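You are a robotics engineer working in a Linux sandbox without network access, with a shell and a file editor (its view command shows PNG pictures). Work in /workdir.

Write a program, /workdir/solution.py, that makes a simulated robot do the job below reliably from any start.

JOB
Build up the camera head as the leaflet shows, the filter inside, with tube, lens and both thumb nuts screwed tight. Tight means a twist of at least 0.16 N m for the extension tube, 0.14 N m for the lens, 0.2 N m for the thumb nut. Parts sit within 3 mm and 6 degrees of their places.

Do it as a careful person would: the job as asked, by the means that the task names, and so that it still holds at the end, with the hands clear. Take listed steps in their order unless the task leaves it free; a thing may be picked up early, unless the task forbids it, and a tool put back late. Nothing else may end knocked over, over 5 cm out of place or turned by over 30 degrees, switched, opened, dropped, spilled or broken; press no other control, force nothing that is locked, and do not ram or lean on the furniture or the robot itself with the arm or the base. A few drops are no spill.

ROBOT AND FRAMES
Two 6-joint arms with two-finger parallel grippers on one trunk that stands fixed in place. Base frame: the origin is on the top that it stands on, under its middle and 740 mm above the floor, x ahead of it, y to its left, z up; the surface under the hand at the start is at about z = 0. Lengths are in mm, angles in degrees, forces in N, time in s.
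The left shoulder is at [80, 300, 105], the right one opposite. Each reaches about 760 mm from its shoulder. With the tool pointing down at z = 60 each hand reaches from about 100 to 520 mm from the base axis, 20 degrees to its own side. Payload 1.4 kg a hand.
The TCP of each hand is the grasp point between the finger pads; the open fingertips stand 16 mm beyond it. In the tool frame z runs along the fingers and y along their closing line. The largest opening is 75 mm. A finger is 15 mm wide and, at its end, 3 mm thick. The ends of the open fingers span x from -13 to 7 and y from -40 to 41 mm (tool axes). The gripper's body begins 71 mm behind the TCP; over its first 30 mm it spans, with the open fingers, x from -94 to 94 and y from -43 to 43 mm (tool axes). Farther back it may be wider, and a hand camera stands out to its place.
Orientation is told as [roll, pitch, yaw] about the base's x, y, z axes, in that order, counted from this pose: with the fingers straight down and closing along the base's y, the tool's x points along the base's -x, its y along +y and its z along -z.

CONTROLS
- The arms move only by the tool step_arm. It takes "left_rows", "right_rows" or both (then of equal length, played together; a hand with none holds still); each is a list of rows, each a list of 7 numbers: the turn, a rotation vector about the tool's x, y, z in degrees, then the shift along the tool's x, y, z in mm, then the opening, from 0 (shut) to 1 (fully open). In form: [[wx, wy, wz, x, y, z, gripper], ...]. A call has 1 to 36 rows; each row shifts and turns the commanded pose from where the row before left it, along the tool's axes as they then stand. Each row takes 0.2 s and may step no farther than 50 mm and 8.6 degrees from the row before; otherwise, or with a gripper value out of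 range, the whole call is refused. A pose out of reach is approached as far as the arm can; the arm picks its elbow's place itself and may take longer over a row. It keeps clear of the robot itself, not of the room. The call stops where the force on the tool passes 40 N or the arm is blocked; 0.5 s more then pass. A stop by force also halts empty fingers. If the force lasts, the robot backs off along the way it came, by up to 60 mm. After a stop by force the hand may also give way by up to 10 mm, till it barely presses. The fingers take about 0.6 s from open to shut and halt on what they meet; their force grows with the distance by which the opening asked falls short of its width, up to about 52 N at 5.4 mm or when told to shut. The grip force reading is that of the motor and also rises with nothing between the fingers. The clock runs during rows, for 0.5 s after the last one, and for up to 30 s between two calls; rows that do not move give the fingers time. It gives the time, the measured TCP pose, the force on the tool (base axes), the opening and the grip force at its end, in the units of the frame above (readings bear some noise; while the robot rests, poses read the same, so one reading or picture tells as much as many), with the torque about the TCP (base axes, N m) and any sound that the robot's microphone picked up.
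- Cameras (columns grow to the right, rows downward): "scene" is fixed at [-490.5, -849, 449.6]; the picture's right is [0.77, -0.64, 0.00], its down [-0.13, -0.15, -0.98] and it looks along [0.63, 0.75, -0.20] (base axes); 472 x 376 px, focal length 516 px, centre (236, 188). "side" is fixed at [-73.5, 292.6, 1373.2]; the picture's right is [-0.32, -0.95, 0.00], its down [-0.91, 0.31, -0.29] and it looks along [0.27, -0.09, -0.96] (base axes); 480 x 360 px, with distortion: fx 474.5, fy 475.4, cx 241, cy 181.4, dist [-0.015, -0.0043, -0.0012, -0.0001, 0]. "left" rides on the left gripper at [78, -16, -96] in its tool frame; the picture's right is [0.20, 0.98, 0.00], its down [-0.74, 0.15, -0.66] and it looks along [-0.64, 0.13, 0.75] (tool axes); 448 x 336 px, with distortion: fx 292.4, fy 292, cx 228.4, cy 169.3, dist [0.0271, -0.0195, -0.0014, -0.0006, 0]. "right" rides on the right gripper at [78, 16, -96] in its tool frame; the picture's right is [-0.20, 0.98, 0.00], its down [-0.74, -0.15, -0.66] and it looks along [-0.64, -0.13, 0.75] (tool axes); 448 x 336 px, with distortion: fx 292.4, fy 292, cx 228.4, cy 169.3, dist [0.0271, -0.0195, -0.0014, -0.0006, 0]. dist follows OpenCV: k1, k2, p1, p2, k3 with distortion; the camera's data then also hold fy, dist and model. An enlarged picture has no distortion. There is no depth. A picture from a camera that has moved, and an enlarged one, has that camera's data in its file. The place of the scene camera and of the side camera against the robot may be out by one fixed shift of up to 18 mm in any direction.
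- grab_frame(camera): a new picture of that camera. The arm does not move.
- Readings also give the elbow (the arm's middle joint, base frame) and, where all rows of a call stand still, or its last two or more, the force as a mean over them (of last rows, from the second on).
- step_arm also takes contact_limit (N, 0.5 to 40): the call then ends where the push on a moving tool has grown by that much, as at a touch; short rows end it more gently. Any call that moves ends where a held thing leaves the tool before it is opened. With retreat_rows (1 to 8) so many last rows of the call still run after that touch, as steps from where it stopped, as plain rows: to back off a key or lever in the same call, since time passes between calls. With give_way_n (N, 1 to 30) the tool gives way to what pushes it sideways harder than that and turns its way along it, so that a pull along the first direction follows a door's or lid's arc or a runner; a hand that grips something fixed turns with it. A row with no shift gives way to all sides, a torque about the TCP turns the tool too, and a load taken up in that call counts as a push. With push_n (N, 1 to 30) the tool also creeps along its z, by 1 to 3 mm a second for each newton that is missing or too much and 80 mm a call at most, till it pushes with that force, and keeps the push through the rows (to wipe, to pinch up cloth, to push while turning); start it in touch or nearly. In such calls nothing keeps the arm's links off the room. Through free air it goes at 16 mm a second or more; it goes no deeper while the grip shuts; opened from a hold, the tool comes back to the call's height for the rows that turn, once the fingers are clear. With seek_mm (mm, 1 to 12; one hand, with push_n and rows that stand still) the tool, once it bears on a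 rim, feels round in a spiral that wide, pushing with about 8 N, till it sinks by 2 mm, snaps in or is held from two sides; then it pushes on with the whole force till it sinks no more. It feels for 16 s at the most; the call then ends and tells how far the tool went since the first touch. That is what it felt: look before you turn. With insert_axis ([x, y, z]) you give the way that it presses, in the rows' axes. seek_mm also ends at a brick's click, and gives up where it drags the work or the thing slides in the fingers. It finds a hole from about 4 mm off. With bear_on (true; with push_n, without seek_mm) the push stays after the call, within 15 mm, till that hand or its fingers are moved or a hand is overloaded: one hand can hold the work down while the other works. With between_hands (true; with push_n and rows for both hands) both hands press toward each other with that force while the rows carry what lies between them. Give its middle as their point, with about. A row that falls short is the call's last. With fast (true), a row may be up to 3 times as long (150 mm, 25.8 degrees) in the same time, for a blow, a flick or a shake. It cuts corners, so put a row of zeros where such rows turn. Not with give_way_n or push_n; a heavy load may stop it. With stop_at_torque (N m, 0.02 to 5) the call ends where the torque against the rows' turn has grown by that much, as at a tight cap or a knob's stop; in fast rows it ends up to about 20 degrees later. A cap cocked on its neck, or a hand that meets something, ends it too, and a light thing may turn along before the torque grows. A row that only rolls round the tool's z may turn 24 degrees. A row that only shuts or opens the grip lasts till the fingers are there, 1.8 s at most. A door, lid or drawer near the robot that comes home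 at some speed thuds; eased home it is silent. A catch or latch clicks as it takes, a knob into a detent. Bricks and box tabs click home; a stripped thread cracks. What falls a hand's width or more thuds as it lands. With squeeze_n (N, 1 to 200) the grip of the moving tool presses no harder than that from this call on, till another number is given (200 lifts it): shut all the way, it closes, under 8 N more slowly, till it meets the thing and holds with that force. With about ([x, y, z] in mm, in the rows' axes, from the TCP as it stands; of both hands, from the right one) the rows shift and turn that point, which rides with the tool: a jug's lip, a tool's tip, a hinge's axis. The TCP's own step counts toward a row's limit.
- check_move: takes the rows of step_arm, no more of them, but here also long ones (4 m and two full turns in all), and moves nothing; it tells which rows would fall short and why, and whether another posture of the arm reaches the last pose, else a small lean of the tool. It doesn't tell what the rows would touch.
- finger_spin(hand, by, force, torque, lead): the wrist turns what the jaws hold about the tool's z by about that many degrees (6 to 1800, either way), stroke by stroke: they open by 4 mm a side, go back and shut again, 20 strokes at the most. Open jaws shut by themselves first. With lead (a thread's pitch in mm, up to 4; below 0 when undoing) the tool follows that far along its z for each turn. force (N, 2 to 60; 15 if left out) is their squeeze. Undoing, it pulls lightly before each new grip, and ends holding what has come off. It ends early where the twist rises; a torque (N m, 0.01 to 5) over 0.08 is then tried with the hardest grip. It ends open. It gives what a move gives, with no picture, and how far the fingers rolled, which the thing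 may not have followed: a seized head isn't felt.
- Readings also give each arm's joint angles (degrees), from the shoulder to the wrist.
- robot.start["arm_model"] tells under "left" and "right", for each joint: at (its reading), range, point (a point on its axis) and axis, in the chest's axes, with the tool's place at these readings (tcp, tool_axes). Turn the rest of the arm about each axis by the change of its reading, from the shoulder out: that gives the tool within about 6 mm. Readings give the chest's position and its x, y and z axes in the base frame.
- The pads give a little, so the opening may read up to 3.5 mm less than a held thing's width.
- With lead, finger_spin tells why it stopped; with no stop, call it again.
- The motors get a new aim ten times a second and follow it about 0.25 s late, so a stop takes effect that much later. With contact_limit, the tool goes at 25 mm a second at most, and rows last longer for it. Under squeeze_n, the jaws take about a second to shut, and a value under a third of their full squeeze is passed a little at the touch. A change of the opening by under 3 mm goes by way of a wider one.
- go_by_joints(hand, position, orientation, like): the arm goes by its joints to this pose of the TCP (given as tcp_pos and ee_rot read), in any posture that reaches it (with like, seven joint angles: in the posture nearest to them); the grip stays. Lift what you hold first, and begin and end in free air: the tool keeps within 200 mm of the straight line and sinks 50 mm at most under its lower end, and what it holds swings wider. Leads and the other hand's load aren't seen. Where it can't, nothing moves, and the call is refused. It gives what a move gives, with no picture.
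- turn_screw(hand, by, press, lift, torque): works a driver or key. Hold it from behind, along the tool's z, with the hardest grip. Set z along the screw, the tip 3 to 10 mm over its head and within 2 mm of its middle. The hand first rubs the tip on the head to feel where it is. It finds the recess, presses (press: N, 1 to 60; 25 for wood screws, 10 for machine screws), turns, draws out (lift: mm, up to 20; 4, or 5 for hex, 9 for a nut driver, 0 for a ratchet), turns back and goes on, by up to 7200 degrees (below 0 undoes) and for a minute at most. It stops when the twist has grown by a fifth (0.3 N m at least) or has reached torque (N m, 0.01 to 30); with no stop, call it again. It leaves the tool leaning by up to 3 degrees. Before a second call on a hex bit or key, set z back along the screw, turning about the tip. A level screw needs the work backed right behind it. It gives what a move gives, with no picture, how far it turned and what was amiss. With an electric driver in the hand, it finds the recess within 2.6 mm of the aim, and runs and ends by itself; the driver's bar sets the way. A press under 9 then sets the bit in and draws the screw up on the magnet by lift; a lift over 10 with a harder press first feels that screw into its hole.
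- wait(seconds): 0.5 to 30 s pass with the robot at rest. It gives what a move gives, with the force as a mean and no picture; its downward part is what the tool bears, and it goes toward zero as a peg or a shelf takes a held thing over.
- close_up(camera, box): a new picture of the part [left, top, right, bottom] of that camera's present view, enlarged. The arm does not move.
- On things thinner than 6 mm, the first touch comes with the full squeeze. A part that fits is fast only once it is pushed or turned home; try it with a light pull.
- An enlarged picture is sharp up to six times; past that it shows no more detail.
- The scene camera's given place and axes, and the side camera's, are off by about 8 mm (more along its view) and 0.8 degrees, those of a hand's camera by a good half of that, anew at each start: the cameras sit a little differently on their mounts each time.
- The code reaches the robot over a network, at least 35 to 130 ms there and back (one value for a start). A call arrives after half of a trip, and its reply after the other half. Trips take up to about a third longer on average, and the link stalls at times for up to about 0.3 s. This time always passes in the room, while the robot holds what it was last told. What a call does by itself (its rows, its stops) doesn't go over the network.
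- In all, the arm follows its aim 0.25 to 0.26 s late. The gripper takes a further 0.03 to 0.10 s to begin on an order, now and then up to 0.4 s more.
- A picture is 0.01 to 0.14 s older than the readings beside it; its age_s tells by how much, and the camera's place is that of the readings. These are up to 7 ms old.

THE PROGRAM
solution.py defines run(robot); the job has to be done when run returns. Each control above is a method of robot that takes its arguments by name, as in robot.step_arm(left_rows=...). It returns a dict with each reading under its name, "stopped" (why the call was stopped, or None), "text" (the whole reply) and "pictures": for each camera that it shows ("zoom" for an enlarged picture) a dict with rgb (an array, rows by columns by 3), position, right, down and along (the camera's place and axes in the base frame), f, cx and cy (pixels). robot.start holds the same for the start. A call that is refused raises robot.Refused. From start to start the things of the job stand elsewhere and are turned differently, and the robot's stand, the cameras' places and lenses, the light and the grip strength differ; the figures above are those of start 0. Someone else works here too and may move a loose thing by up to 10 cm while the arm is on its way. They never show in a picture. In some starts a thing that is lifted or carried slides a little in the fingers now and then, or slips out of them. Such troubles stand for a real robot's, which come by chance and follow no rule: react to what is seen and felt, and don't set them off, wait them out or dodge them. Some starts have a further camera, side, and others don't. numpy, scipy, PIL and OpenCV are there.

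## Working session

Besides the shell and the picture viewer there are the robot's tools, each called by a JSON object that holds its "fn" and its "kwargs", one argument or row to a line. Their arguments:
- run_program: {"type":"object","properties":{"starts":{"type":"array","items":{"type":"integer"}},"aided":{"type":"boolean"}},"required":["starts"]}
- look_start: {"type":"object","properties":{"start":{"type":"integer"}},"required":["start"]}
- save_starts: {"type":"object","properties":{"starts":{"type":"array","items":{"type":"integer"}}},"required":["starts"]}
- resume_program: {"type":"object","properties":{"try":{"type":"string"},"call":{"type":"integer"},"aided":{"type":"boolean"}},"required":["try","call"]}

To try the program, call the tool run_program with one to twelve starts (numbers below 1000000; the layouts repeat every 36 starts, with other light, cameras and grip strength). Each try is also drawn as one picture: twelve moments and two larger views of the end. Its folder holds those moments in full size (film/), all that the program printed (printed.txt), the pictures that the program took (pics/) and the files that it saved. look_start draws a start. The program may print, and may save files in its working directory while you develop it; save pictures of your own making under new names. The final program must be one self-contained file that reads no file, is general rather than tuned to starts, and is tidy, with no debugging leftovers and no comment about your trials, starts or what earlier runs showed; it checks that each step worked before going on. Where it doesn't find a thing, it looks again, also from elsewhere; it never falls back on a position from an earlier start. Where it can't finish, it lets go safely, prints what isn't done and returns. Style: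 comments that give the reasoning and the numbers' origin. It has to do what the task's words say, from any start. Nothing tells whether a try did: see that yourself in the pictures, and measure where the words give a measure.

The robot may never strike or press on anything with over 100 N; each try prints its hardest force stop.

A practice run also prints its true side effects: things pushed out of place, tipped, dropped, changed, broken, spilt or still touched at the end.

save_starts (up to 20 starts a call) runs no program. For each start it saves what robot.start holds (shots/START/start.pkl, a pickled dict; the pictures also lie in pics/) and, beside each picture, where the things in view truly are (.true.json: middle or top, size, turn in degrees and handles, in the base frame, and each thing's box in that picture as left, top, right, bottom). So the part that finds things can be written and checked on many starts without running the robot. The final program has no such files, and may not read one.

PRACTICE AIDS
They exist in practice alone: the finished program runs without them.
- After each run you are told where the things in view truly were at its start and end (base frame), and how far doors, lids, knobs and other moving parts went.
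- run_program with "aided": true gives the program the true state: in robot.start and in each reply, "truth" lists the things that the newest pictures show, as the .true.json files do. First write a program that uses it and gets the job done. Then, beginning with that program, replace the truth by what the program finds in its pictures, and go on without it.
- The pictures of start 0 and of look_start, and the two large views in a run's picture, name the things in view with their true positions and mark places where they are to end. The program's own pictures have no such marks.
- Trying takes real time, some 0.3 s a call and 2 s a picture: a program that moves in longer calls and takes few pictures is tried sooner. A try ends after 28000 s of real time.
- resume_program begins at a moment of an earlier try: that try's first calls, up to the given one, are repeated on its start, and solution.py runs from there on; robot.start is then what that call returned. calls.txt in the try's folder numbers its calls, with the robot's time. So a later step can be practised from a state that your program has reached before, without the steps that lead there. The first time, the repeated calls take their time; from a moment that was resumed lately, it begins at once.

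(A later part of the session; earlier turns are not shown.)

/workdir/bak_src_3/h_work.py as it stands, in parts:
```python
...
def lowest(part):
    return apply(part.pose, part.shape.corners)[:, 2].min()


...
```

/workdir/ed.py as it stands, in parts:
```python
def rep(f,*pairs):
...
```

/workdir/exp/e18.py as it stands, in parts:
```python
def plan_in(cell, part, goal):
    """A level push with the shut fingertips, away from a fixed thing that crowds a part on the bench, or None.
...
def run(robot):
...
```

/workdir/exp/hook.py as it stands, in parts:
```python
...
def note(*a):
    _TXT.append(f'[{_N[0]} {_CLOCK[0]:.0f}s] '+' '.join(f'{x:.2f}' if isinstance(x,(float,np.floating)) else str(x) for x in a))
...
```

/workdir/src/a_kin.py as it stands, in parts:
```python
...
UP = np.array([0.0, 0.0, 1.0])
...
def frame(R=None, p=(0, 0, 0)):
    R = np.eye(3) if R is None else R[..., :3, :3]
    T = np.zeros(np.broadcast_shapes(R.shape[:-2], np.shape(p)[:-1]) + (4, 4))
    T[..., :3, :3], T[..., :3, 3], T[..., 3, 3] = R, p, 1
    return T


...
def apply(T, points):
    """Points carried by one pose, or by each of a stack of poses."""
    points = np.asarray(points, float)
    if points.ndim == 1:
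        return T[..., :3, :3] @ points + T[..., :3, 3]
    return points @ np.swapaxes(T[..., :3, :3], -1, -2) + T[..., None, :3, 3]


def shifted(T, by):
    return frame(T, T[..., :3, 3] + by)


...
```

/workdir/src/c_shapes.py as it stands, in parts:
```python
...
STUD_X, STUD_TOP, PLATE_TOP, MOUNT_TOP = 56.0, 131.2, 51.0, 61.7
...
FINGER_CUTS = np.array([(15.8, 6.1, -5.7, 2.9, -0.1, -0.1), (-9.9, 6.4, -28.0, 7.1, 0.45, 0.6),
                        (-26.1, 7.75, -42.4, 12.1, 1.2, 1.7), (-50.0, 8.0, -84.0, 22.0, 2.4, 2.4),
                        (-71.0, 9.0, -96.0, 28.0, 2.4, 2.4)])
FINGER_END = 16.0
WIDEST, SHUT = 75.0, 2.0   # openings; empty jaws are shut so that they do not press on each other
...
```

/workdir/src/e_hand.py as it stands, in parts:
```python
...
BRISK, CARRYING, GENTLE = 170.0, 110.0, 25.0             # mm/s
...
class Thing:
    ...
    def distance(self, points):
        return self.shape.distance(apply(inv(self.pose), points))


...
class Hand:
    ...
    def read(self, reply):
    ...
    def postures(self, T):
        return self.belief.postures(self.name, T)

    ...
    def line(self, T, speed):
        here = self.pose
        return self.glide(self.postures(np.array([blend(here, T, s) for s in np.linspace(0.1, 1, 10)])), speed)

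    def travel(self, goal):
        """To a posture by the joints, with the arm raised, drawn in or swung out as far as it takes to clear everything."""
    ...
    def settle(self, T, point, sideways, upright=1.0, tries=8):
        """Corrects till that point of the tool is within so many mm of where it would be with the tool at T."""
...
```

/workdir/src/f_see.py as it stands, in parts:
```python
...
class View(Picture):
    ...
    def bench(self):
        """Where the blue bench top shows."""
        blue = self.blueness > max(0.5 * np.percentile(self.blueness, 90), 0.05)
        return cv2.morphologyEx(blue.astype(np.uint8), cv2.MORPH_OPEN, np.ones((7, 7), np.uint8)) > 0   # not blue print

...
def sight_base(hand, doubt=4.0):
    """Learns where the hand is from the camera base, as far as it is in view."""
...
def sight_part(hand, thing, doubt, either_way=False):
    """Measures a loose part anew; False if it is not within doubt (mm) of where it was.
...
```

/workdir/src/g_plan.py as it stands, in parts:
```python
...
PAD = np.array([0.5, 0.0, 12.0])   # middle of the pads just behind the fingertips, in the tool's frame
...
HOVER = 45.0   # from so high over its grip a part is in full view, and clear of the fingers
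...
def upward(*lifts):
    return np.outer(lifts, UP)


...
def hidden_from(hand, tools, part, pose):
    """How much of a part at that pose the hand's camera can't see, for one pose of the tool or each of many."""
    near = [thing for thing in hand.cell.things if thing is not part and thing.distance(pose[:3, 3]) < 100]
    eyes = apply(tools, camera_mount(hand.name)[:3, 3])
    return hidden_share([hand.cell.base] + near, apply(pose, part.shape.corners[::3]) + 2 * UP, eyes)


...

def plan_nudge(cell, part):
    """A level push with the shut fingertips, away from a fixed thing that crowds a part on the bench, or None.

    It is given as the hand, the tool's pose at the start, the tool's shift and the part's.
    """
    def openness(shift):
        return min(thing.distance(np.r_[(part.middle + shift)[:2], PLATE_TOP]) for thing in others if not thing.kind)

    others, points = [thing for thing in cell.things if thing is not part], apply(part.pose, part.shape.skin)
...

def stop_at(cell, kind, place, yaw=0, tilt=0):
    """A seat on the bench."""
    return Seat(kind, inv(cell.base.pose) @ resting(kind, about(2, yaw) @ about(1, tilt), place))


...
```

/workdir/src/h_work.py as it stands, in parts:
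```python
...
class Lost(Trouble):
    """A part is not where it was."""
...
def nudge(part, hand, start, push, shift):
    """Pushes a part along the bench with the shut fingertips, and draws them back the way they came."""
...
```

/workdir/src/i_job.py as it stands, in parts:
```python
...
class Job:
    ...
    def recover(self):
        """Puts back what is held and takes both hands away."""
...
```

```bash
cd /workdir; cat src/h_work.py; cat src/i_job.py
```

```text
from g_plan import *  #DEV


# ----------------------------------------------------------------------------
# Taking, carrying and fitting parts.
# ----------------------------------------------------------------------------
PAD_FRICTION = 0.47   # the jaws slip on a knurled rim at this times their squeeze times its diameter
TWIST_DOUBT = 0.26    # N m; the joints' friction adds up to about 0.15 to the twist that is read
HOME = 1.3            # a part seen lower than this over its place is down; heights are seen to about 0.6 mm
# N m. While running down, the jaws slip before a crossed thread can come to harm, and a stroke stops at a
# rise that is just over the joints' friction. For tightening they hold a little more than is to be read.
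RUNNING_SLIP, RUNNING_STOP, TIGHTENING_SLIP = 0.3, 0.08, 0.65


class Lost(Trouble):
    """A part is not where it was."""


def unspun(pose, like):
    """A round part's pose, turned about its own axis to be as near as can be to another."""
    return frame(turn_onto(like[:3, 2], pose[:3, 2]) @ like[:3, :3], pose[:3, 3])


def offset(part, seat, cell):
    """How far a part is from its seat, in the camera base's axes."""
    return (inv(cell.base.pose) @ part.pose)[:3, 3] - seat.pose[:3, 3]


def is_seated(part, seat, cell):
    """Whether a part is down in its place or, if it has a thread, on the start of that."""
    x, y, z = offset(part, seat, cell)
    if not seat.entry:   # a place on the bench
        return np.hypot(x, y) < 15
    return np.hypot(x, y) < 3 and z < (seat.inside + 0.5 if seat.twist else 2.2) and angle_between(part.pose[:3, 2], UP) < 5


def check_grip(hand, kind):
    if abs(hand.gap + 1 - kind.width) > 3.5:   # the pads give, so the gap reads a little short
        raise Trouble(f"the jaws did not shut squarely on the {kind.name}")


def take(part, plan):
    """Grips and lifts a part. It is looked at three times on the way down, as someone may have moved it."""
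    hand, kind = plan.hand, part.kind

    def look(doubt):
        before = part.pose
        if hidden_from(hand, hand.pose, part, part.pose) > 0.5:   # then the base, which hides it, has to guide the hand
            sight_base(hand)
        elif not sight_part(hand, part, doubt):
            raise Lost(f"the {kind.name} is not where it was")
        if kind is not RING_LIGHT:
            part.pose = unspun(part.pose, before)
        part.pose = levelled(part.pose, apply(part.pose @ plan.grip, PAD))
        return part.pose @ plan.grip

    hand.other.park()
    hand.opening = plan.opening
    hand.travel(hand.postures(shifted(part.pose @ plan.grip, plan.hover * UP)))
    tool = look(15)
    above = min(apply(part.pose, kind.shape.corners)[:, 2].max() + 10 - apply(tool, PAD)[2], plan.hover)
    hand.line(shifted(tool, above * UP), 2 * GENTLE)
    tool = look(4)
    hand.settle(shifted(tool, above * UP), PAD, 1.5, 2.5)
    hand.line(shifted(tool, UP), GENTLE)
    tool = look(3)
    hand.settle(tool, PAD, 0.8, 0.8)
    hand.ease_off()
    hand.set_jaws(0)
    check_grip(hand, kind)
    hand.load, hand.origin = part, (shifted(hand.pose, plan.aside + plan.hover * UP), plan.hover, lowest(part))
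    hand.belief.restart("held", inv(plan.grip), [2, 2, 2, 1.5, 1.5, 1.5])
    if plan.aside.any():
        hand.glide(hand.postures(shifted(tool, np.array([8 * UP, 12 * UP + plan.aside]))), GENTLE)
    hand.line(shifted(tool, plan.aside + plan.hover * UP), 2 * GENTLE)


def nudge(part, hand, start, push, shift):
    """Pushes a part along the bench with the shut fingertips, and draws them back the way they came."""
    planned = part.middle
    hand.shunned.append(start)
    hand.opening = SHUT
    hand.travel(hand.postures(shifted(start, HOVER * UP)))
    sight_base(hand)
    if sight_part(hand, part, 8):
        start = shifted(start, part.middle - planned)
    hand.line(shifted(start, 2 * UP), GENTLE)
    hand.settle(start, PAD, 2.5, 1.2)
    try:
        hand.line(shifted(start, push), GENTLE / 2)   # slowly, as a part that lies rolls on
    finally:
        hand.line(shifted(start, 2 * UP), GENTLE)
    part.pose = shifted(part.pose, shift)
    withdraw(hand)


def sight_load(hand, tipped=False):
    """Learns how the load sits in the fingers. With tipped, it may have swung far since it was last seen.

    Between flat pads it can only slide along them and tip about the closing line.
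    """
    part, belief, found = hand.load, hand.belief, []
    before, doubt = belief.pose("held"), 8 if tipped else 3
    view = View(hand, apply(part.pose, part.shape.corners), doubt + 2)
    for tip in range(-48, 49, 12) if tipped else [0]:
        poses = [hand.pose @ turned_about(before, about(1, tip + more), PAD) for more in (0, -4, 4)]
        fit = view.measure(part, doubt, poses)
        held = belief.pose((hand.name, "mount")) @ fit.pose
        between = abs(apply(held, part.shape.middle)[1]) < 3.5 and abs(held[1, 2]) < np.sin(np.radians(5))
        if between and convincing(view, part.kind, fit):
            found.append((fit.merit * (1 - abs(tip) / 300), held))
    if not found:
        if tipped:
            raise Trouble(f"the {part.kind.name} does not show in the fingers")
        return sight_load(hand, True)
    held = max(found, key=lambda item: item[0])[1]
    note('held moved', difference(unspun(held, before), before))  #DEV
    belief.restart("held", held if part.kind is RING_LIGHT else unspun(held, before), [0] * 6)
    hand.cell.refresh()


class Putting:
    """Carries a held part to its seat, lowers it there and lets go."""

    def __init__(self, part, plan):
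        self.part, self.hand, self.seat, self.end = part, plan.hand, plan.seat, plan.end
        self.cell = plan.hand.cell

    @property
    def held(self):
        return self.cell.belief.pose("held")

    @property
    def goal(self):
        return self.cell.base.pose @ self.seat.pose

    @property
    def height(self):
        return offset(self.part, self.seat, self.cell)[2]

    def tool_at(self, lift):
        goal, planned = self.goal, self.end @ self.held
        if self.part.kind is not RING_LIGHT:
            goal = unspun(goal, planned)
        elif goal[:3, 0] @ planned[:3, 0] < 0:
            goal = goal @ frame(about(2, 180))
        return shifted(goal, lift * UP) @ inv(self.held)

    def carry(self):
        hand, part, seat = self.hand, self.part, self.seat
        hand.travel(hand.postures(self.tool_at(seat.entry + 20)))
        if seat.entry:
            sight_base(hand)
        sight_load(hand, tipped=True)
        if ease_at(hand, part, seat, self.tool_at(0)) < -1:   # it has shifted in the fingers: come from another side
            spins = np.array([0, 180]) if part.kind is RING_LIGHT else SPINS
            ends = self.goal @ frame(about(2, spins)) @ inv(self.held)
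            worth = ease_at(hand, part, seat, ends)
            note('SHIFTED', worth.max())  #DEV
            if worth.max() < -1:
                raise Trouble(f"the {part.kind.name} has shifted too far in the fingers")
            self.end = ends[worth.argmax()]
            hand.travel(hand.postures(self.tool_at(seat.entry + 20)))

    def line_up(self):
        for _ in range(4):
            self.hand.settle(self.tool_at(self.seat.entry + 2.5), self.held[:3, 3], 0.4)
            sight_base(self.hand)
            sight_load(self.hand)
            x, y, z = offset(self.part, self.seat, self.cell)
            note('OFFER', np.array([x, y, z - self.seat.entry]), 'askew', difference(self.tool_at(0), self.hand.pose)[:3])  #DEV
            if np.hypot(x, y) < 0.7 and z < self.seat.entry + 4:
                break

    def lower(self):
        """Down till the part sinks no more. The arm gives by about 1 mm a newton, so short steps are gentle."""
        seat, stalls = self.seat, 0
        while stalls < (2 if self.height > seat.rest + 0.8 else 1) and self.height > seat.rest - 1.5:
            before = self.height
            if seat.rest + 7 < before < seat.entry - 3:   # sliding down a stud
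                self.hand.line(self.tool_at(max(before - min(seat.entry - before + 4, 20), seat.rest + 2)), GENTLE)
            else:
                self.hand.inch(self.held[:3, 3], -(4 + 1.5 * stalls) * UP, learning=0)
            stalls = 0 if self.height < before - 0.5 else stalls + 1
            note('LOWER', offset(self.part, seat, self.cell), self.cell.last[self.hand.name + '_force'])  #DEV

    def feel_round(self):
        """Slides the part to and fro over the middle of its seat, each time another way and farther, till it sinks.

        Pressing makes the arm shy to one side, so what each slide falls short by is added to the next.
        """
        sunk, shy = max(self.seat.inside, self.height - 4), np.zeros(3)
        for k in range(14):
            goal = self.goal[:3, 3] + about(2, 150 * k)[:, 0] * (0.5 + 0.12 * k) * (k > 0)
            self.hand.inch(self.held[:3, 3], np.r_[(goal + shy - self.part.pose[:3, 3])[:2], -3], learning=0)
            shy = np.clip(shy + 0.5 * (goal - self.part.pose[:3, 3]), -2.5, 2.5)
            note('FELT', offset(self.part, self.seat, self.cell))  #DEV
            if self.height < sunk:
                break

    def run(self):
        self.carry()
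        for allowance in (0, 0.6, 1.1):   # a part that keeps stalling just short is in, but for the error of its height
            self.hand.line(self.tool_at(self.seat.entry + 4), GENTLE)
            if self.seat.entry:
                self.line_up()
                checkpoint('offered ' + self.part.kind.name)  #DEV
            self.lower()
            if self.height > self.seat.inside:
                self.feel_round()
                self.lower()
            sight_load(self.hand)
            note('DOWN', offset(self.part, self.seat, self.cell))  #DEV
            if self.height < self.seat.inside + allowance:
                return let_go(self.hand)
        raise Trouble(f"the {self.part.kind.name} does not go in")


def put_back(hand):
    """Sets the load down where it was taken."""
    lifted, hover, floor = hand.origin
    height, on_base = hand.pose[2, 3], hand.cell.base.distance(hand.load.middle) < 35 and lowest(hand.load) > PLATE_TOP
    withdraw(hand, 10)
    if hand.pose[2, 3] > height + 3 or not on_base:   # else it has caught on its thread, and stays there
        withdraw(hand, STUD_TOP + 15 - lowest(hand.load))
        hand.travel(hand.postures(lifted))
        hand.line(shifted(lifted, -min(lowest(hand.load) - floor, hover) * UP), GENTLE)
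    let_go(hand)


def let_go(hand):
    hand.ease_off()
    part, hand.load = hand.load, None
    hand.set_jaws(part.kind.width + LOOSE)


def withdraw(hand, lift=HOVER):
    """Straight up, as far as the wrist allows."""
    path = hand.postures(np.array([shifted(hand.pose, z * UP) for z in np.arange(4, max(lift, 4) + 1, 4)]))
    path = path[np.cumprod(hand.margin(path) > 0) > 0]
    if len(path):
        hand.glide(path, 2 * GENTLE)


class Screwing:
    """Turns a part down its thread with strokes of the whole arm, as the leaning wrist can't roll about the thread's axis."""

    def __init__(self, cell, part, seat):
        self.cell, self.part, self.seat, self.kind = cell, part, seat, part.kind
        options = [(*plan_strokes(hand, part, seat), hand) for hand in cell.hands]
        worth, self.lean, self.spins, self.hand = max(options, key=lambda option: option[0])
        if not worth:
            raise HemmedIn(f"no hand has room to turn the {self.kind.name}")
        self.middle, self.height = np.median(self.spins), seat.rest
        note('STROKES', self.hand.name, self.lean, self.spins[0], self.spins[-1])  #DEV

    def tools(self, spins, lift=0.0):
        at_seat = self.cell.base.pose @ self.seat.pose @ grip(self.kind.grip_height, spins, self.lean)
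        return shifted(at_seat, (self.height + lift) * UP)

    @property
    def spin(self):
        return self.middle + wrap(heading((inv(self.cell.base.pose) @ self.hand.pose)[:3, 1]) - 90 - self.middle)

    def look(self):
        if not (sight_part(self.hand, self.part, 3) and is_seated(self.part, self.seat, self.cell)):
            return False
        self.height = np.clip(offset(self.part, self.seat, self.cell)[2], 0, self.seat.rest + 1)
        note('HEIGHT', offset(self.part, self.seat, self.cell))  #DEV
        return True

    def swing_to(self, spin):
        """Round the part with open jaws."""
        self.hand.opening, self.hand.squeeze = self.kind.width + LOOSE, FIRM
        spins = np.linspace(self.spin, spin, int(abs(spin - self.spin) / 7.5) + 2)[1:]
        self.hand.play(self.hand.postures(self.tools(spins)), jaws_first=True)

    def turn(self, spins, slip, **stop):
        """Through these spins, with a grip that slips at that twist."""
        hand = self.hand
        shutting, hand.opening, hand.squeeze = hand.opening > 0, 0, slip / (PAD_FRICTION * self.kind.width / 1000)
        return hand.play(hand.postures(self.tools(spins, -0.5)), jaws_first=shutting, **stop)

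    def run_down(self):
        """Light strokes till the part meets its shoulder. A thread that binds higher up is turned back and started anew."""
        hand, binds = self.hand, 0
        for count in range(int((self.seat.rest / 0.75 + 3) * 360 / np.ptp(self.spins))):   # no pitch is under 0.75 mm
            self.swing_to(self.spins[0])
            rise = RUNNING_STOP + 0.03 * min(binds, 3)   # what seemed a bind may have been this arm's friction
            stopped = self.turn(self.spins[1:], RUNNING_SLIP, stop_at_torque=rise)["stopped"]
            note('STROKE', self.spins[0] - self.spin, self.cell.last[hand.name + "_torque"][2], hand.gap)  #DEV
            check_grip(hand, self.kind)
            if stopped or count % 3 == 2:
                hand.set_jaws(self.kind.width + LOOSE)
                if binds:
                    sight_base(hand)
                self.look()
            if stopped:
                hand.synchronise()
                if self.height < HOME:
                    return
                binds += 1
                if binds % 2 == 0:
                    self.swing_to(self.spins[-1])
                    self.turn(self.spins[-2::-1], RUNNING_SLIP)
        raise Trouble(f"the {self.kind.name} does not run down its thread")

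    def tighten(self):
        """One slow stroke; whether the part got tight in it.

        From the shoulder on, the twist climbs over some 30 degrees. It is read at rest, and has to be there twice.
        """
        reached = 0
        self.swing_to(min(self.middle + 32, self.spins[0]))
        for spin in np.arange(self.spin - 4, max(self.middle - 32, self.spins[-1]), -4):
            twist = self.turn(np.array([spin]), TIGHTENING_SLIP)[self.hand.name + "_torque"][2]
            note('TIGHTEN', self.spin, twist, self.hand.gap)  #DEV
            reached += twist > self.seat.twist + TWIST_DOUBT
            if reached == 2:
                break
        self.hand.opening, self.hand.squeeze = self.kind.width + LOOSE, FIRM
        self.hand.ease_off()
        return reached == 2

    def run(self):
        hand = self.hand
        hand.opening = self.kind.width + LOOSE
        hand.travel(hand.postures(self.tools(self.middle, HOVER)))
        sight_base(hand)
        if not self.look():
            raise Lost(f"the {self.kind.name} is not on its thread")
        hand.line(self.tools(self.middle), 2 * GENTLE)
        sight_base(hand)
        try:
            for _ in range(5):
                self.run_down()
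                checkpoint('snug ' + self.kind.name)  #DEV
                if self.tighten():
                    break
            else:
                raise Trouble(f"the {self.kind.name} does not get tight")
        finally:
            self.swing_to(self.middle)   # the way out is free here
        sight_base(hand)
        if not self.look() or self.height > 1.5 * HOME:
            raise Trouble(f"the {self.kind.name} does not show on its shoulder")
        withdraw(hand)
from h_work import *  #DEV
from contextlib import suppress


# ----------------------------------------------------------------------------
# The job.
# ----------------------------------------------------------------------------
def seat_at(kind, x, entry, inside, rest, z, twist=0.0):
    return Seat(kind, frame(p=(x, 0, z)), entry - z, inside - z, rest - z, twist)


# The leaflet's steps in their order. The heights are those of a part's underside over the bench,
# as Seat explains them; the twists are the ones that the job asks for.
STEPS = [seat_at(RED_FILTER, 0, MOUNT_TOP, 60.4, 58.3, 54.6),
         seat_at(EXTENSION_TUBE, 0, MOUNT_TOP, 59.8, 58.0, 56.3, 0.16),
         seat_at(CAMERA_LENS, 0, 73.3, 71.8, 70.8, 68.8, 0.14),
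         *(seat_at(ORANGE_SPACER, x, STUD_TOP, 55.0, 51.5, 51.5) for x in (-STUD_X, STUD_X)),
         seat_at(RING_LIGHT, 0, STUD_TOP, 110.0, 107.6, 107.6),
         *(seat_at(THUMB_NUT, x, STUD_TOP, 126.5, 123.8, 117.6, 0.2) for x in (-STUD_X, STUD_X))]


class Job:
    def __init__(self, robot):
        self.cell = Cell(robot)
        self.survey = Survey(self.cell)

    def persist(self, step, *arguments):
        """Does a step of looking, and begins it anew if a move in it goes wrong."""
        for tries_left in (2, 1, 0):
            try:
                return step(*arguments)
            except Trouble as trouble:
                note('TROUBLE', trouble)  #DEV
                if not tries_left or isinstance(trouble, Missing):
                    raise
                self.recover()

    def get_ready(self):
        cell, survey = self.cell, self.survey
        for hand in cell.hands:
            hand.glide([hand.q + (0, -3, -16, 6, 0, 0)], CARRYING)   # straight up: a stud may stand between the fingers
            hand.synchronise()
            hand.glide([np.r_[hand.q[0], -20, 80, 84, 90, 0], PERCH], BRISK)
            self.persist(sight_fingers, hand)
        self.persist(survey.find_base)
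        for hand in cell.hands:
            self.persist(survey.calibrate, hand)
        self.persist(survey.map_bench)
        checkpoint('mapped')  #DEV
        # All parts are found first, so that the hands can keep clear of them. The large and gaudy go before the black.
        for kind in (RING_LIGHT, EXTENSION_TUBE, ORANGE_SPACER, ORANGE_SPACER, RED_FILTER, CAMERA_LENS, THUMB_NUT, THUMB_NUT):
            if not self.persist(survey.find, kind):
                print(f"A {kind.name} is not to be seen yet; it will be looked for again in its turn.")
        for t in cell.things[3:]: note('THING', _shape_name(t.shape), t.middle, heading(t.pose[:3, 0]), angle_between(t.pose[:3, 2], UP))  #DEV
        checkpoint('found')  #DEV

    def choose(self, seat):
        """The loose part that is nearest to a seat."""
        place = (self.cell.base.pose @ seat.pose)[:3, 3]
        loose = [thing for thing in self.cell.things if thing.kind is seat.kind and thing.on_base is None]
        part = min(loose, key=lambda thing: np.linalg.norm(thing.middle - place), default=None) or self.survey.find(seat.kind)
        if part is None:
            raise Missing(f"the {seat.kind.name} is nowhere to be seen")
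        return part

    def bring(self, part, seat):
        """Moves a part till it is seen in its seat, by way of the bench if it has to be gripped anew."""
        for _ in range(6):
            if is_seated(part, seat, self.cell):
                return
            self.cell.park()
            plan = plan_next(self.cell, part, seat)
            note('PLAN', seat.kind.name, plan.hand.name, plan.seat is seat, 'lean', 180 - angle_between(plan.grip[:3, 2], UP), plan.hand.postures(part.pose @ plan.grip).round(), plan.hand.postures(plan.end).round())  #DEV
            hand = plan.hand
            hand.shunned.append(part.pose @ plan.grip)   # should this go wrong, the next try differs
            take(part, plan)
            hand.shunned[-1] = plan.end
            Putting(part, plan).run()
            if not (sight_part(hand, part, 8) and is_seated(part, plan.seat, self.cell)):
                raise Lost(f"the {part.kind.name} does not show where it was put")
            note('PUT', offset(part, plan.seat, self.cell), angle_between(part.pose[:3, 2], UP))  #DEV
            withdraw(hand, max(HOVER, plan.seat.entry - 15))
            hand.shunned.pop()
        raise Trouble(f"the {part.kind.name} does not get to its place")

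    def make_room(self, part):
        """Nudges a part out into the open, or else takes a loose part that is near it away to a spare place."""
        cell = self.cell
        cell.park()
        push = plan_nudge(cell, part)
        if push:
            note('NUDGE', push[0].name, push[1][:3, 2], push[2], push[3])  #DEV
            return nudge(part, *push)
        near = [thing for thing in cell.things if thing.kind and thing.on_base is None and 0 < thing.distance(part.middle) < 130]
        for other in sorted(near, key=lambda thing: thing.distance(part.middle + 40 * UP)):
            for place in spare_places(cell, other, cell.hands)[:1]:
                with suppress(HemmedIn):
                    return self.bring(other, stop_at(cell, other.kind, place))

    def recover(self):
        """Puts back what is held and takes both hands away."""
        for hand in self.cell.hands:
            if hand.load and hand.gap > hand.load.kind.width / 3:
                put_back(hand)
            hand.load = None
            if not hand.parked:
                hand.set_jaws(hand.gap + LOOSE if hand.opening < hand.gap - 1 else hand.gap)
                withdraw(hand)
        self.cell.park()

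    def look_again(self, part, seat):
        """Whether a part that was last seen over the base has sunk into its seat, or else is still where it was."""
        last_seen = part.pose
        if np.hypot(*offset(part, seat, self.cell)[:2]) < 40 and lowest(part) > PLATE_TOP / 2:
            part.pose = shifted(self.cell.base.pose @ seat.pose, seat.rest * UP)
            if self.survey.confirm(part) or self.survey.confirm(part):   # from two sides
                return True
        part.pose = last_seen
        return self.survey.confirm(part)

    def build_in(self, seat):
        """One step of the leaflet. There are many tries, as a part can slip out of the fingers several times running."""
        part = last_trouble = None
        for tries_left in range(14, -1, -1):
            try:
                if last_trouble:
                    self.recover()
                    if isinstance(last_trouble, HemmedIn) and self.look_again(part, seat):
                        self.make_room(part)
                    if part and not self.look_again(part, seat):
                        self.cell.things.remove(part)
                        part, self.survey.views = None, []
                part = part or self.choose(seat)
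                self.bring(part, seat)
                checkpoint(f'set {STEPS.index(seat)}')  #DEV
                for hand in self.cell.hands:
                    hand.shunned.clear()
                if seat.twist:
                    self.cell.park()
                    Screwing(self.cell, part, seat).run()
                part.on_base = seat.pose
                self.cell.refresh()
                checkpoint(f'done {STEPS.index(seat)}')  #DEV
                return
            except Trouble as trouble:
                note('TROUBLE', trouble)  #DEV
                if not tries_left or isinstance(trouble, Missing):
                    raise
                print(f"{trouble}; trying again")
                last_trouble = trouble

    def finish(self):
        """Lets go and takes the hands clear."""
        for _ in range(3):
            try:
                return self.recover()
            except Trouble as trouble:
                print(f"The hands are not yet clear: {trouble}.")


def run(robot):
    job, left = Job(robot), list(STEPS)
    try:
        job.get_ready()
        while left:
            job.build_in(left[0])
            left.pop(0)
    except Exception as trouble:   # whatever went wrong, the hands still have to let go and get clear
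        import traceback; note(traceback.format_exc())  #DEV
        print(f"Stopped: {trouble}. Not built in: {', '.join(seat.kind.name for seat in left)}.")
    job.finish()
```

```bash
cd /workdir; cat src/e_hand.py; cat exp/e18.py; cat ed.py
```

```text
from d_belief import *  #DEV


# ----------------------------------------------------------------------------
# Moving an arm.
# ----------------------------------------------------------------------------
# Friction leaves each joint this many degrees short of its aim; the shoulder's grows with its load.
DEAD_BAND = np.array([0.3, 0.1, 0.55, 0.5, 0.45, 0.46])
DEAD_BAND_PER_MM = np.array([0.0, 0.0019, 0.0, 0.0, 0.0, 0.0])
LASH = np.array([0.1, 0.0, 0.0, 0.0, 0.0, 0.06])   # the joints that bear no weight trail their motors
# Every move of a joint ends a little at random, so small ones are left to as few as can do them:
# the shoulder for the height, and the two that tip the wrist, whose levers are short.
FINE = np.eye(6)[[1, 3, 4]]
PERCH = np.array([0.0, -35.0, 86.0, 84.0, 85.0, 95.0])   # drawn in and high up, the camera looking down
PARKED = PERCH - (30, 0, 0, 0, 0, 0)                     # swung outward, out of the other arm's way
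BRISK, CARRYING, GENTLE = 170.0, 110.0, 25.0             # mm/s
ROW_TIME = 0.2
FIRM = 25.0    # N of squeeze to carry a part
BERTH = 55.0   # the robot refuses to bring one arm much nearer than this to the other


class Trouble(Exception):
    """A step did not go as planned."""


class Missing(Trouble):
    """A thing was not found in a full search."""


class Thing:
    def __init__(self, shape, pose, kind=None):
        self.shape, self.pose, self.kind = shape, pose, kind
        self.on_base = None   # its pose in the camera base's frame, once it is built in

    @property
    def middle(self):
        return apply(self.pose, self.shape.middle)

    def distance(self, points):
        return self.shape.distance(apply(inv(self.pose), points))


class Cell:
    """The robot and what is known of the things round it."""

    def __init__(self, robot):
        self.robot, self.belief = robot, Belief()
        self.things = [Thing(POLE, frame())] + [Thing(ARM_FOOT, frame(p=p * (1, 1, 0))) for p in FOOT.values()]
        # Till the bench is mapped, the hands stay above anything that may stand on it.
        self.unmapped = Thing(Shape(blocks=[(120, -900, 0, 900, 900, 110), (400, -900, 0, 900, 900, 250)]), frame())
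        self.base = None
        self.last = robot.start  #DEV
        self.hands = [Hand(self, name) for name in MIRROR]
        self.hands[0].other, self.hands[1].other = self.hands[::-1]

    def call(self, control, **arguments):
        try:
            reply = getattr(self.robot, control)(**arguments)
        except self.robot.Refused as refusal:
            raise Trouble(f"{control} was refused: {refusal}") from refusal
        for hand in self.hands:
            hand.read(reply)
        self.last = reply if "clock" in reply and control != "close_up" else self.last  #DEV
        self.refresh()
        return reply

    def park(self):
        for hand in sorted(self.hands, key=lambda hand: -hand.pose[2, 3]):
            hand.park()

    def refresh(self):
        """Brings the poses of the base, of what is built on it and of what is held up to date."""
        if self.base:
            self.base.pose = self.belief.pose("base")
        for thing in self.things:
            if thing.on_base is not None:
                thing.pose = self.base.pose @ thing.on_base
        for hand in self.hands:
            if hand.load:
                hand.load.pose = hand.pose @ self.belief.pose("held")


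class Hand:
    def __init__(self, cell, name):
        self.cell, self.belief, self.name = cell, cell.belief, name
        self.q, self.other = PERCH, None
        self.load = self.origin = None   # what it holds; to which pose, how far and from what height that was lifted
        self.shunned = []                # poses of the tool at which the present step has gone wrong
        self.leaning = False             # whether a link touched something in the last move
        self.read(cell.robot.start)
        self.aim, self.opening, self.squeeze = forward(name, self.q), WIDEST, FIRM
        self.trim = np.zeros((2, 6))   # what this arm's joints add to the dead band, backward and forward

    def read(self, reply):
        if self.name + "_tcp_pos" not in reply:
            return
        R = Rotation.from_euler("xyz", reply[self.name + "_ee_rot"], degrees=True).as_matrix() @ TOOL_DOWN
        q = postures(self.name, frame(R, reply[self.name + "_tcp_pos"]))
        q = np.clip(self.q, q - LASH, q + LASH)
        self.belief.moved(self.name, np.maximum(abs(q - self.q) - 0.04, 0))
        self.q, self.gap = q, min(round(4 * reply[self.name + "_finger_gap"]) / 4, WIDEST)

    @property
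    def pose(self):
        return self.belief.tool(self.name, self.q)

    def postures(self, T):
        return self.belief.postures(self.name, T)

    def margin(self, q):
        """Degrees left to the nearest joint stop, as read or truly; below zero where a pose is out of reach."""
        true = q + self.belief[self.name, "zero"]
        return np.nan_to_num(np.minimum(np.minimum(q, true) - Q_MIN, Q_MAX - np.maximum(q, true)), nan=-90.0).min(axis=-1)

    def check_reach(self, path):
        if self.margin(np.array(path)).min() < -5:
            raise Trouble(f"a pose is out of the {self.name} arm's reach")

    def bodies(self):
        """Upper arm, forearm and gripper, as things in the other hand's way or view."""
        places = chain(self.name, self.q)[1]
        links = [Thing(ARM_LINK, frame(turn_onto(UP, b - a), a)) for a, b in zip(places[:2], places[1:3])]
        return links + [Thing(gripper_shape(self.gap), self.pose)]

    def clearance(self, q, gap, ignore=(), bench=True):
        """For each posture, the least distance of arm and load from anything else."""
        q = np.asarray(q)
        tools, places = self.belief.tool(self.name, q), chain(self.name, q)[1]
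        balls = gripper_balls(self.name, round(gap))
        s = np.linspace(0, 1, 6)[:, None]
        points = [apply(tools, balls[:, :3]), places[:, 1:2] * (1 - s) + places[:, 2:3] * s, places[:, 3:]]
        radii = [balls[:, 3], np.full(len(s), 50), (45, 48)]
        if self.load and self.load not in ignore:
            points.append(apply(tools @ self.belief.pose("held"), self.load.shape.skin))
            radii.append(np.zeros(len(self.load.shape.skin)))
        points, radii = np.concatenate(points, axis=1), np.concatenate(radii)
        least = np.minimum((points[..., 2] - radii).min(axis=1), 60) if bench else np.full(len(q), 60.0)
        for thing, berth in [(t, 0) for t in self.cell.things + [self.cell.unmapped]] + [(t, BERTH) for t in self.other.bodies()]:
            if thing is self.load or thing in ignore:
                continue
            corners = apply(thing.pose, thing.shape.corners)
            outside = np.maximum(corners.min(0) - points, points - corners.max(0)).max(axis=-1) - radii - berth
            rows, columns = np.nonzero(outside < least[:, None])
            if len(rows):
                np.minimum.at(least, rows, thing.distance(points[rows, columns]) - radii[columns] - berth)
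        return least

    def synchronise(self, aim=None):
        """Rows are steps, so the robot's aim can drift from the one reckoned here. This sets it outright."""
        self.aim = forward(self.name, np.clip(self.q, Q_MIN + 0.5, Q_MAX - 0.5)) if aim is None else aim
        angles = Rotation.from_matrix(self.aim[:3, :3] @ TOOL_DOWN).as_euler("xyz", degrees=True)
        self.cell.call("go_by_joints", hand=self.name, position=self.aim[:3, 3].tolist(), orientation=angles.tolist(),
                       like=np.insert(self.q, 2, 0).tolist())

    def send(self, aims, **stop):
        """Plays these poses. Any stop but one that is asked for is trouble."""
        steps = []
        for before, aim in zip([self.aim, *aims], aims):
            step = difference(aim, before)
            count = int(max(np.linalg.norm(step[:3]) / 8.5, np.linalg.norm(step[3:]) / 49)) + 1   # a row's limits
            steps += [blend(before, aim, (k + 1) / count) for k in range(count)]
        aims = steps
        for first in range(0, len(aims), 36):
            rows = []
            for aim in aims[first:first + 36]:
                step = inv(self.aim) @ aim
                rows.append([*turn_of(step).round(1), *step[:3, 3].round(1), self.opening / WIDEST])
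                self.aim = self.aim @ frame(turn(rows[-1][:3]), rows[-1][3:6])
            reply = self.cell.call("step_arm", **{self.name + "_rows": rows}, squeeze_n=self.squeeze, **stop)
            if stop and "torque" in (reply["stopped"] or ""):
                self.aim = forward(self.name, self.q)
                break
            backing_off, self.leaning = self.leaning, "leant on" in reply["text"]
            if reply["stopped"] or "out of reach" in reply["text"] or self.leaning and not backing_off:
                self.synchronise()
                raise Trouble(f"the {self.name} arm {reply['stopped'] or 'fell short of a pose or met something'}")
        return reply

    def play(self, path, learning=0.0, jaws_first=False, **stop):
        """One row for each posture, aimed ahead by what friction will take. A miss corrects that by a share."""
        self.check_reach(path)
        lean, aims, joints = 0, [self.aim] * jaws_first, np.arange(6)
        for before, q in zip([self.q, *path], path):
            lean = np.clip(lean + (q - before) / 0.05, -1, 1)
            band = DEAD_BAND + DEAD_BAND_PER_MM * outreach(q) + self.trim[1 * (lean > 0), joints]
            aims.append(forward(self.name, np.clip(q + lean * band, Q_MIN, Q_MAX)))
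        reply = self.send(aims + aims[-1:], **stop)
        self.trim[1 * (lean > 0), joints] += learning * np.clip(lean * (path[-1] - self.q), -0.5, 0.5)
        self.trim = self.trim.clip(-0.3, 0.45)
        return reply

    def spread(self, waypoints):
        """Postures at short steps through the waypoints, and the way gone at each; a degree counts as 5 mm."""
        path = np.vstack([waypoints[0]] + [np.linspace(a, b, int(abs(b - a).max() / 1.5) + 2)[1:]
                                           for a, b in zip(waypoints, waypoints[1:])])
        tools = forward(self.name, path)
        steps = inv(tools[:-1]) @ tools[1:]
        lengths = np.maximum(np.linalg.norm(steps[:, :3, 3], axis=1),
                             5 * np.degrees(Rotation.from_matrix(steps[:, :3, :3]).magnitude()))
        return path, np.r_[0, np.cumsum(np.maximum(lengths, 3 * abs(np.diff(path, axis=0)).max(axis=1)) + 1e-6)]

    def glide(self, waypoints, speed):
        """Through these postures, easing in and out."""
        self.check_reach(waypoints)
        path, gone = self.spread([self.q, *waypoints])
        rows = np.arange(int(gone[-1] / (speed * ROW_TIME)) + 3)
        times = np.cumsum(np.minimum(np.minimum(rows, rows[::-1]) + 1, 3))
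        return self.play(np.array([np.interp(times / times[-1] * gone[-1], gone, joint) for joint in path.T]).T, 0.15)

    def line(self, T, speed):
        here = self.pose
        return self.glide(self.postures(np.array([blend(here, T, s) for s in np.linspace(0.1, 1, 10)])), speed)

    def travel(self, goal):
        """To a posture by the joints, with the arm raised, drawn in or swung out as far as it takes to clear everything."""
        def lifted(q):
            raised = [q - (0, by, 0, 0, 0, 0) for by in (0, 6, 13, 22, 35, 50) if q[1] - by > -45 or not by]
            plumb = [self.postures(shifted(self.belief.tool(self.name, q), z * UP)) for z in (40, 90)]
            plumb = [p for p in plumb if self.margin(p) > 0]
            drawn_in = [[p, np.r_[q[0], PERCH[1:3], q[3:]]] for p in raised[::3] + plumb[-1:]]
            swung_out = [[p, p - (25, 0, 0, 0, 0, 0)] for p in raised[::3]]
            return [[p] for p in raised + plumb] + drawn_in + swung_out

        self.check_reach([goal])
        gap = self.gap if self.load else self.opening
        wanted = min(20, *self.clearance([self.q, goal], gap)) - 1
        routes = [out + back[::-1] + [goal] for out in lifted(self.q) for back in lifted(goal)]
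        best, best_room = None, min(wanted, 2)
        for route in sorted(routes, key=lambda route: abs(np.diff([self.q, *route], axis=0))[:, :3].sum()):
            room = self.clearance(self.spread([self.q, *route])[0], gap).min()
            if room > best_room:
                best, best_room = route, room
            if room > wanted:
                break
        if best is None:
            raise Trouble(f"the {self.name} arm has no free way")
        self.glide(best, CARRYING if self.load else BRISK)

    @property
    def parked(self):
        return abs(self.q - PARKED).max() < 3

    def park(self):
        if not self.parked:
            self.travel(PARKED)
            self.synchronise(self.aim)

    def levers(self, point):
        """How far a point of the tool goes for a degree of each of the fine joints."""
        return (apply(self.belief.tool(self.name, self.q + 0.1 * FINE), point) - apply(self.pose, point)) / 0.1

    def inch(self, point, shift, least=0.25, learning=0.5):
        """Shifts a point of the tool by a few mm."""
        levers = self.levers(point)
        angles = np.linalg.solve(levers @ levers.T + 0.2 * np.eye(3), levers @ shift)
        step = (angles * (abs(angles) * np.linalg.norm(levers, axis=1) > least)) @ FINE
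        self.play(self.q + np.linspace(0, step, int(np.linalg.norm(shift) / 2) + 2)[1:], learning)

    def settle(self, T, point, sideways, upright=1.0, tries=8):
        """Corrects till that point of the tool is within so many mm of where it would be with the tool at T."""
        for done in range(tries):
            miss = apply(T, point) - apply(self.pose, point)
            askew = np.linalg.norm(difference(T, self.pose)[:3])
            note('      settle', miss, askew)  #DEV
            if np.hypot(*miss[:2]) < sideways and abs(miss[2]) < upright and askew < 1.2:
                return
            if done > 2 and np.linalg.norm(miss) > 6.5:   # more than friction accounts for
                raise Trouble(f"something is in the {self.name} hand's way")
            if np.hypot(*miss[:2]) < 2.0 and askew < 0.8:
                self.inch(point, miss * (1, 1, abs(miss[2]) > 0.6 * upright), 0.6 * sideways)
            else:
                self.glide([self.postures(T)], 2 * GENTLE)

    def ease_off(self):
        """Takes the aim back to where the arm is, so that it neither pushes nor creeps on."""
        self.play([self.q])

    def set_jaws(self, opening):
        self.opening, self.squeeze = float(min(opening, WIDEST)), FIRM
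        self.send([self.aim] * 2)
def plan_in(cell, part, goal):
    """A level push with the shut fingertips, away from a fixed thing that crowds a part on the bench, or None.

    It is given as the hand, the tool's pose at the start, the tool's shift and the part's.
    """
    def openness(shift):
        return -3*np.linalg.norm((part.middle + shift-goal)[:2])

    others, points = [thing for thing in cell.things if thing is not part], apply(part.pose, part.shape.skin)
    if lowest(part) > PLATE_TOP / 2 or openness(0) > 45:
        return None
    spins, leans, nods = np.array(list(product(range(0, 360, 20), range(-75, 76, 15), (-45, -22, 0, 22, 45)))).T
    R = about(2, spins) @ about(0, nods) @ about(1, leans) @ TOOL_DOWN
    low = np.r_[part.middle[:2], lowest(part) + np.clip(0.5 * np.ptp(points[:, 2]), 7.5, 15)]   # else they'd ride over it
    best, best_worth = None, 0
    for way, length in product(about(2, range(0, 360, 30))[:, :, 0], (20, 40)):
        swept = points + UP + np.linspace(4, length, 6)[:, None, None] * way
        gain = (openness(length * way) - openness(0)) / 30
        if gain < 0.2 or min(thing.distance(swept).min() for thing in others) < -1:
            continue
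        for hand, run_up in product(cell.hands, (14, 34)):
            tools = frame(R, low + (((points - low) @ way).min() - run_up) * way - R @ PAD)
            push = (run_up + length - 4) * way   # the fingertips stand 4 mm proud of the pads' middle
            worth = ease(hand, tools, upward(0, 12, 28, HOVER), SHUT, None)
            tools, worth = tools[worth > 0.8], worth[worth > 0.8]
            if len(tools) and worth.max() + gain > best_worth:
                worth = np.minimum(worth, ease(hand, tools, np.outer((1, 0.75, 0.5, 0.25), push), SHUT, part))
                if worth.max() > max(0.8, best_worth - gain):
                    best, best_worth = (hand, tools[worth.argmax()], push, length * way), worth.max() + gain
    return best



def run(robot):
    job=Job(robot)
    name,ck,n,tilt=('041_start128381','found',0,0) if robot.start['clock']<500 else ('041_start286132','done 2',3,90)
    cell=job.cell=resume(robot,name,ck);job.survey=Survey(cell)
    for h in cell.hands:
        h.read(robot.start);h.synchronise()
    job.recover();seat=STEPS[n];part=job.choose(seat);B=cell.base.pose[:3,3]*(1,1,0)
    side=-1
    job.bring(part,stop_at(cell,part.kind,B+(-72,side*62,0),180 if not tilt else 130,tilt))
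    for _ in range(3):
        cell.park();p=plan_in(cell,part,B+(-5,side*60,0))
        if not p: break
        note('IN',p[2],p[3]);nudge(part,*p)
        if not job.survey.confirm(part):
            cell.things.remove(part);job.survey.views=[];part=job.survey.find(seat.kind)
        print('in at',(part.middle-B).round())
    checkpoint('under');job.choose=lambda seat,old=job.choose: part if part in cell.things else job.survey.find(seat.kind)
    job.build_in(seat);job.finish()
def rep(f,*pairs):
    p=f if '/' in f else __import__('glob').glob(f'/workdir/src/{f}_*.py')[0]
    s=open(p).read()
    for a,b in zip(pairs[::2],pairs[1::2]):
        if isinstance(a,tuple):
            assert s.count(a[0])==1,(s.count(a[0]),a[0]); i=s.index(a[0]); j=s.index(a[1],i+1) if a[1] else len(s); s=s[:i]+b+s[j:]
        else:
            assert s.count(a)==1,(s.count(a),a); s=s.replace(a,b)
    open(p,'w').write(s)
```

```bash
cd /workdir; cat o1.txt; python3 - <<'E'
from ed import rep
rep('g',
'''    low = np.r_[part.middle[:2], lowest(part) + np.clip(0.5 * np.ptp(points[:, 2]), 7.5, 15)]   # else they'd ride over it
''',
'''    # The fingertips go low, or they'd ride over the part, but their corners stay 3 mm over the bench.
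    tips = np.array(list(product(FINGER_CUTS[0, 1:3], (-4, 4), [FINGER_END]))) - PAD
    heights = np.maximum(min(np.ptp(points[:, 2]) / 2, 15), 3 - (R[:, 2] @ tips.T).min(axis=1))
    R, heights = (values[heights < np.ptp(points[:, 2]) + 2] for values in (R, heights))
    middle = part.middle * (1, 1, 0)
''',
'''            tools = frame(R, low + (((points - low) @ way).min() - run_up) * way - R @ PAD)
''',
'''            tools = frame(R, middle + (((points - middle) @ way).min() - run_up) * way + upward(*heights) - R @ PAD)
''')
rep('h',
('    planned = part.middle\n','    part.pose = shifted(part.pose, shift)\n'),
'''    planned = part.middle
    hand.shunned.append(start)
    hand.opening = SHUT
    hand.travel(hand.postures(shifted(start, HOVER * UP)))
    sight_base(hand)
    if sight_part(hand, part, 8):
        start = shifted(start, np.maximum(part.middle - planned, (-np.inf, -np.inf, 0)))
    elif hidden_from(hand, hand.pose, part, part.pose) < 0.1:
        raise Lost(f"the {part.kind.name} is not where it was")
    hand.line(shifted(start, 2 * UP), GENTLE)
    hand.settle(start, PAD, 2.5, 1.2, tries=4)
    held_up = (apply(hand.pose, PAD) - apply(start, PAD))[2]
    if held_up > 1.2:   # by the bench, along which the fingertips must not drag
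        start = shifted(start, (held_up + 1.5) * UP)
    try:
        hand.line(shifted(start, push), GENTLE / 2)   # slowly, as a part that lies rolls on
    finally:
        hand.line(shifted(start, 2 * UP), GENTLE)
''')
E
sed -n 76,104p src/h_work.py; cat t67.py; grep -n "def sight_part" -A32 src/f_see.py
```

```text
done


def nudge(part, hand, start, push, shift):
    """Pushes a part along the bench with the shut fingertips, and draws them back the way they came."""
    planned = part.middle
    hand.shunned.append(start)
    hand.opening = SHUT
    hand.travel(hand.postures(shifted(start, HOVER * UP)))
    sight_base(hand)
    if sight_part(hand, part, 8):
        start = shifted(start, np.maximum(part.middle - planned, (-np.inf, -np.inf, 0)))
    elif hidden_from(hand, hand.pose, part, part.pose) < 0.1:
        raise Lost(f"the {part.kind.name} is not where it was")
    hand.line(shifted(start, 2 * UP), GENTLE)
    hand.settle(start, PAD, 2.5, 1.2, tries=4)
    held_up = (apply(hand.pose, PAD) - apply(start, PAD))[2]
    if held_up > 1.2:   # by the bench, along which the fingertips must not drag
        start = shifted(start, (held_up + 1.5) * UP)
    try:
        hand.line(shifted(start, push), GENTLE / 2)   # slowly, as a part that lies rolls on
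    finally:
        hand.line(shifted(start, 2 * UP), GENTLE)
    part.pose = shifted(part.pose, shift)
    withdraw(hand)


def sight_load(hand, tipped=False):
    """Learns how the load sits in the fingers. With tipped, it may have swung far since it was last seen.

from t66 import *
for i in eval(sys.argv[1]):
    s,cell,part,seat,tilt=case(i);t=time.time();o=f"{i} {part.kind.name[-4:]} {tilt} {apply(inv(cell.base.pose),part.middle)[:2].round()}"
    for k in range(3):
        n=plan_nudge(cell,part)
        if not n: o+=' NONE';break
        h,T,push,sh=n;h.opening=2;h.glide=lambda r,s:None
        try: h.travel(h.postures(shifted(T,HOVER*UP)))
        except Trouble: o+=' NOWAY'
        part.pose=shifted(part.pose,sh);o+=f" {h.name[0]}{180-angle_between(T[:3,2],UP):.0f}->{apply(inv(cell.base.pose),part.middle)[:2].round()} {time.time()-t:.0f}s"
        try: p=plan_next(cell,part,seat);o+=f' w{p.worth:.1f}';break
        except Trouble as e: o+=' !'
    print(o,flush=True)
494:def sight_part(hand, thing, doubt, either_way=False):
495-    """Measures a loose part anew; False if it is not within doubt (mm) of where it was.
496-
497-    With either_way, its ends may have been mixed up: from the side, they fit within a fifth of each other.
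498-    """
499-    view = View(hand, apply(thing.pose, thing.shape.corners), doubt + 2)
500-    fit = view.measure(thing, doubt)
501-    if either_way:
502-        other = view.measure(thing, doubt, [end_for_end(thing)])
503-        fit = other if other.merit > 1.3 * max(fit.merit, 0) else fit
504-    if not convincing(view, thing.kind, fit):
505-        return False
506-    thing.pose = view.camera @ fit.pose
507-    return True
```

```bash
cd /workdir; python3 - <<'E'
from ed import rep
rep('h',
'''        start = shifted(start, np.maximum(part.middle - planned, (-np.inf, -np.inf, 0)))
''',
'''        start = shifted(start, np.r_[(part.middle - planned)[:2], np.clip(lowest(part), 0, 4)])
''')
s=open('src/g_plan.py').read()
i=s.index('def plan_nudge');j=s.index('def stop_at')
body=s[i:j].replace('def plan_nudge(cell, part)','def plan_in(cell, part, goal)').replace('''        return min(thing.distance(np.r_[(part.middle + shift)[:2], PLATE_TOP]) for thing in others if not thing.kind)''','''        return -3*np.linalg.norm((part.middle + shift-goal)[:2])''')
e=open('exp/e18.py').read()
e=body+e[e.index('def run(robot)'):]
e=e.replace("note('IN',p[2],p[3]);nudge(part,*p)","note('IN',p[2],p[3])\n        try: nudge(part,*p)\n        except Trouble as t: note('TROUBLE',t);job.recover()")
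open('exp/e18.py','w').write(e)
E
python3 build.py exp/e18.py; (timeout 500 python3 t67.py "range(0,60,5)" > o2.txt 2>&1 &) ; grep -n "def case" -A16 t66.py
```

```text
2265 lines
3:def case(i):
4-    rng=np.random.default_rng([7,i]);s=int(rng.choice([k for k in range(36) if k not in(6,)]));cell=make(s,rng);job=Job.__new__(Job);job.cell=cell
5-    n=[2,3,2,1,6,2,4,0][i%8]
6-    for seat in STEPS[:n]: job.choose(seat).on_base=seat.pose
7-    cell.refresh();part=job.choose(STEPS[n]);tilt=90 if n in(2,3,4) else rng.choice([0,90,180])
8-    while 1:
9-        P=resting(part.kind,about(2,rng.uniform(0,360))@about(1,tilt),apply(cell.base.pose,rng.uniform((-100,-70,0),(100,70,0))));pts=apply(P,part.shape.skin)
10-        if min(o.distance(pts).min() for o in cell.things if o is not part)>.5: break
11-    part.pose=P;return s,cell,part,STEPS[n],tilt
12-if __name__=='__main__':
13-  for i in eval(sys.argv[1]):
14-    s,cell,part,seat,tilt=case(i);t=time.time();o=''
15-    try:
16-        p=plan_next(cell,part,seat);h=p.hand;T=part.pose@p.grip;h.opening=p.opening;h.glide=lambda r,s:None;b=getattr(p,'way_in',np.zeros(3))
17-        room=h.clearance(h.postures(shifted(T,np.vstack([np.linspace(0,b,6),b+upward(*np.linspace(0,p.hover,12))]))),p.opening,[part],bench=False).min()
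18-        o=f"{h.name[0]} w{p.worth:.1f}{'' if p.seat is seat else '>'} h{p.hover:.0f} in{np.linalg.norm(b):.0f} room {room:.1f}"+' TIGHT'*int(room<1.5)
19-        h.travel(h.postures(shifted(T,b+p.hover*UP)))
```

{"fn": "resume_program", "kwargs": {
  "try": "041_start286132",
  "call": 291
}}

```text
start 286132: the program ran to its end; ended at 999 s after 138 calls; force stops 0; side effects: none; picture: runs/047_start286132/film.png
truly, at the start (base frame, mm): red filter middle [412.0, 111.0, 5.0], turned 2.0 degrees; ring light middle [267.0, -212.0, 8.0], turned -176.0 degrees; spacer middle [201.0, 26.0, 28.0], turned -71.0 degrees; spacer middle [442.0, -102.0, 28.0], turned 16.0 degrees; extension tube middle [189.0, -131.0, 9.0], turned -55.0 degrees; lens middle [230.0, -37.0, 19.0], turned -106.0 degrees; thumb nut middle [326.0, 2.0, 8.0], turned 114.0 degrees; thumb nut middle [291.0, -392.0, 8.0], turned -132.0 degrees; light rest middle [360.0, -320.0, 6.0], turned -90.0 degrees; optics board middle [320.0, 120.0, 11.0], turned -90.0 degrees; box of nitrile gloves middle [640.0, 430.0, 33.0], turned -86.0 degrees; leaflet middle [608.0, -24.0, 133.0], turned -84.0 degrees
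truly, at the end (base frame, mm): 
in at [-68. -59.   7.]
in at [-142.  -25.    9.]
in at [-112.  -21.    8.]
[429 999s] end real 186.20 cpu 38.92
```

```bash
cd /workdir; cat o2.txt; echo; grep -v "settle\|LOWER\|FELT" runs/047_start286132/printed.txt | cut -c1-200 | head -90; ls runs/047_start286132
```

```text
0 lens 90 [24. 68.] NONE
5 lens 90 [64. 54.] l22->[44. 88.] 7s w2.3
10 lens 90 [62. -1.] l47->[ 60. -41.] 9s ! l45->[ 38. -75.] 34s w1.6
15 lter 90 [-57. -55.] r30->[-58. -95.] 4s w0.3
20  nut 90 [95. 52.] l52->[95. 92.] 13s w2.4
25 acer 90 [-66.  24.] r47->[-65.  64.] 8s w2.3
30 acer 90 [61. 14.] NONE
35 tube 0 [-45. -50.] r30->[-10. -69.] 4s w2.5
40 lens 90 [-87.  17.] l37->[-122.   -3.] 10s w2.2
45 lens 90 [-75.  40.] NONE
50 lens 90 [27. 70.] NONE

in at [-68. -59.   7.]
in at [-142.  -25.    9.]
in at [-112.  -21.    8.]
[429 999s] end real 186.20 cpu 38.92
calls.txt
film
film.png
log.pkl
notes.txt
pics
printed.txt
solution.py
```

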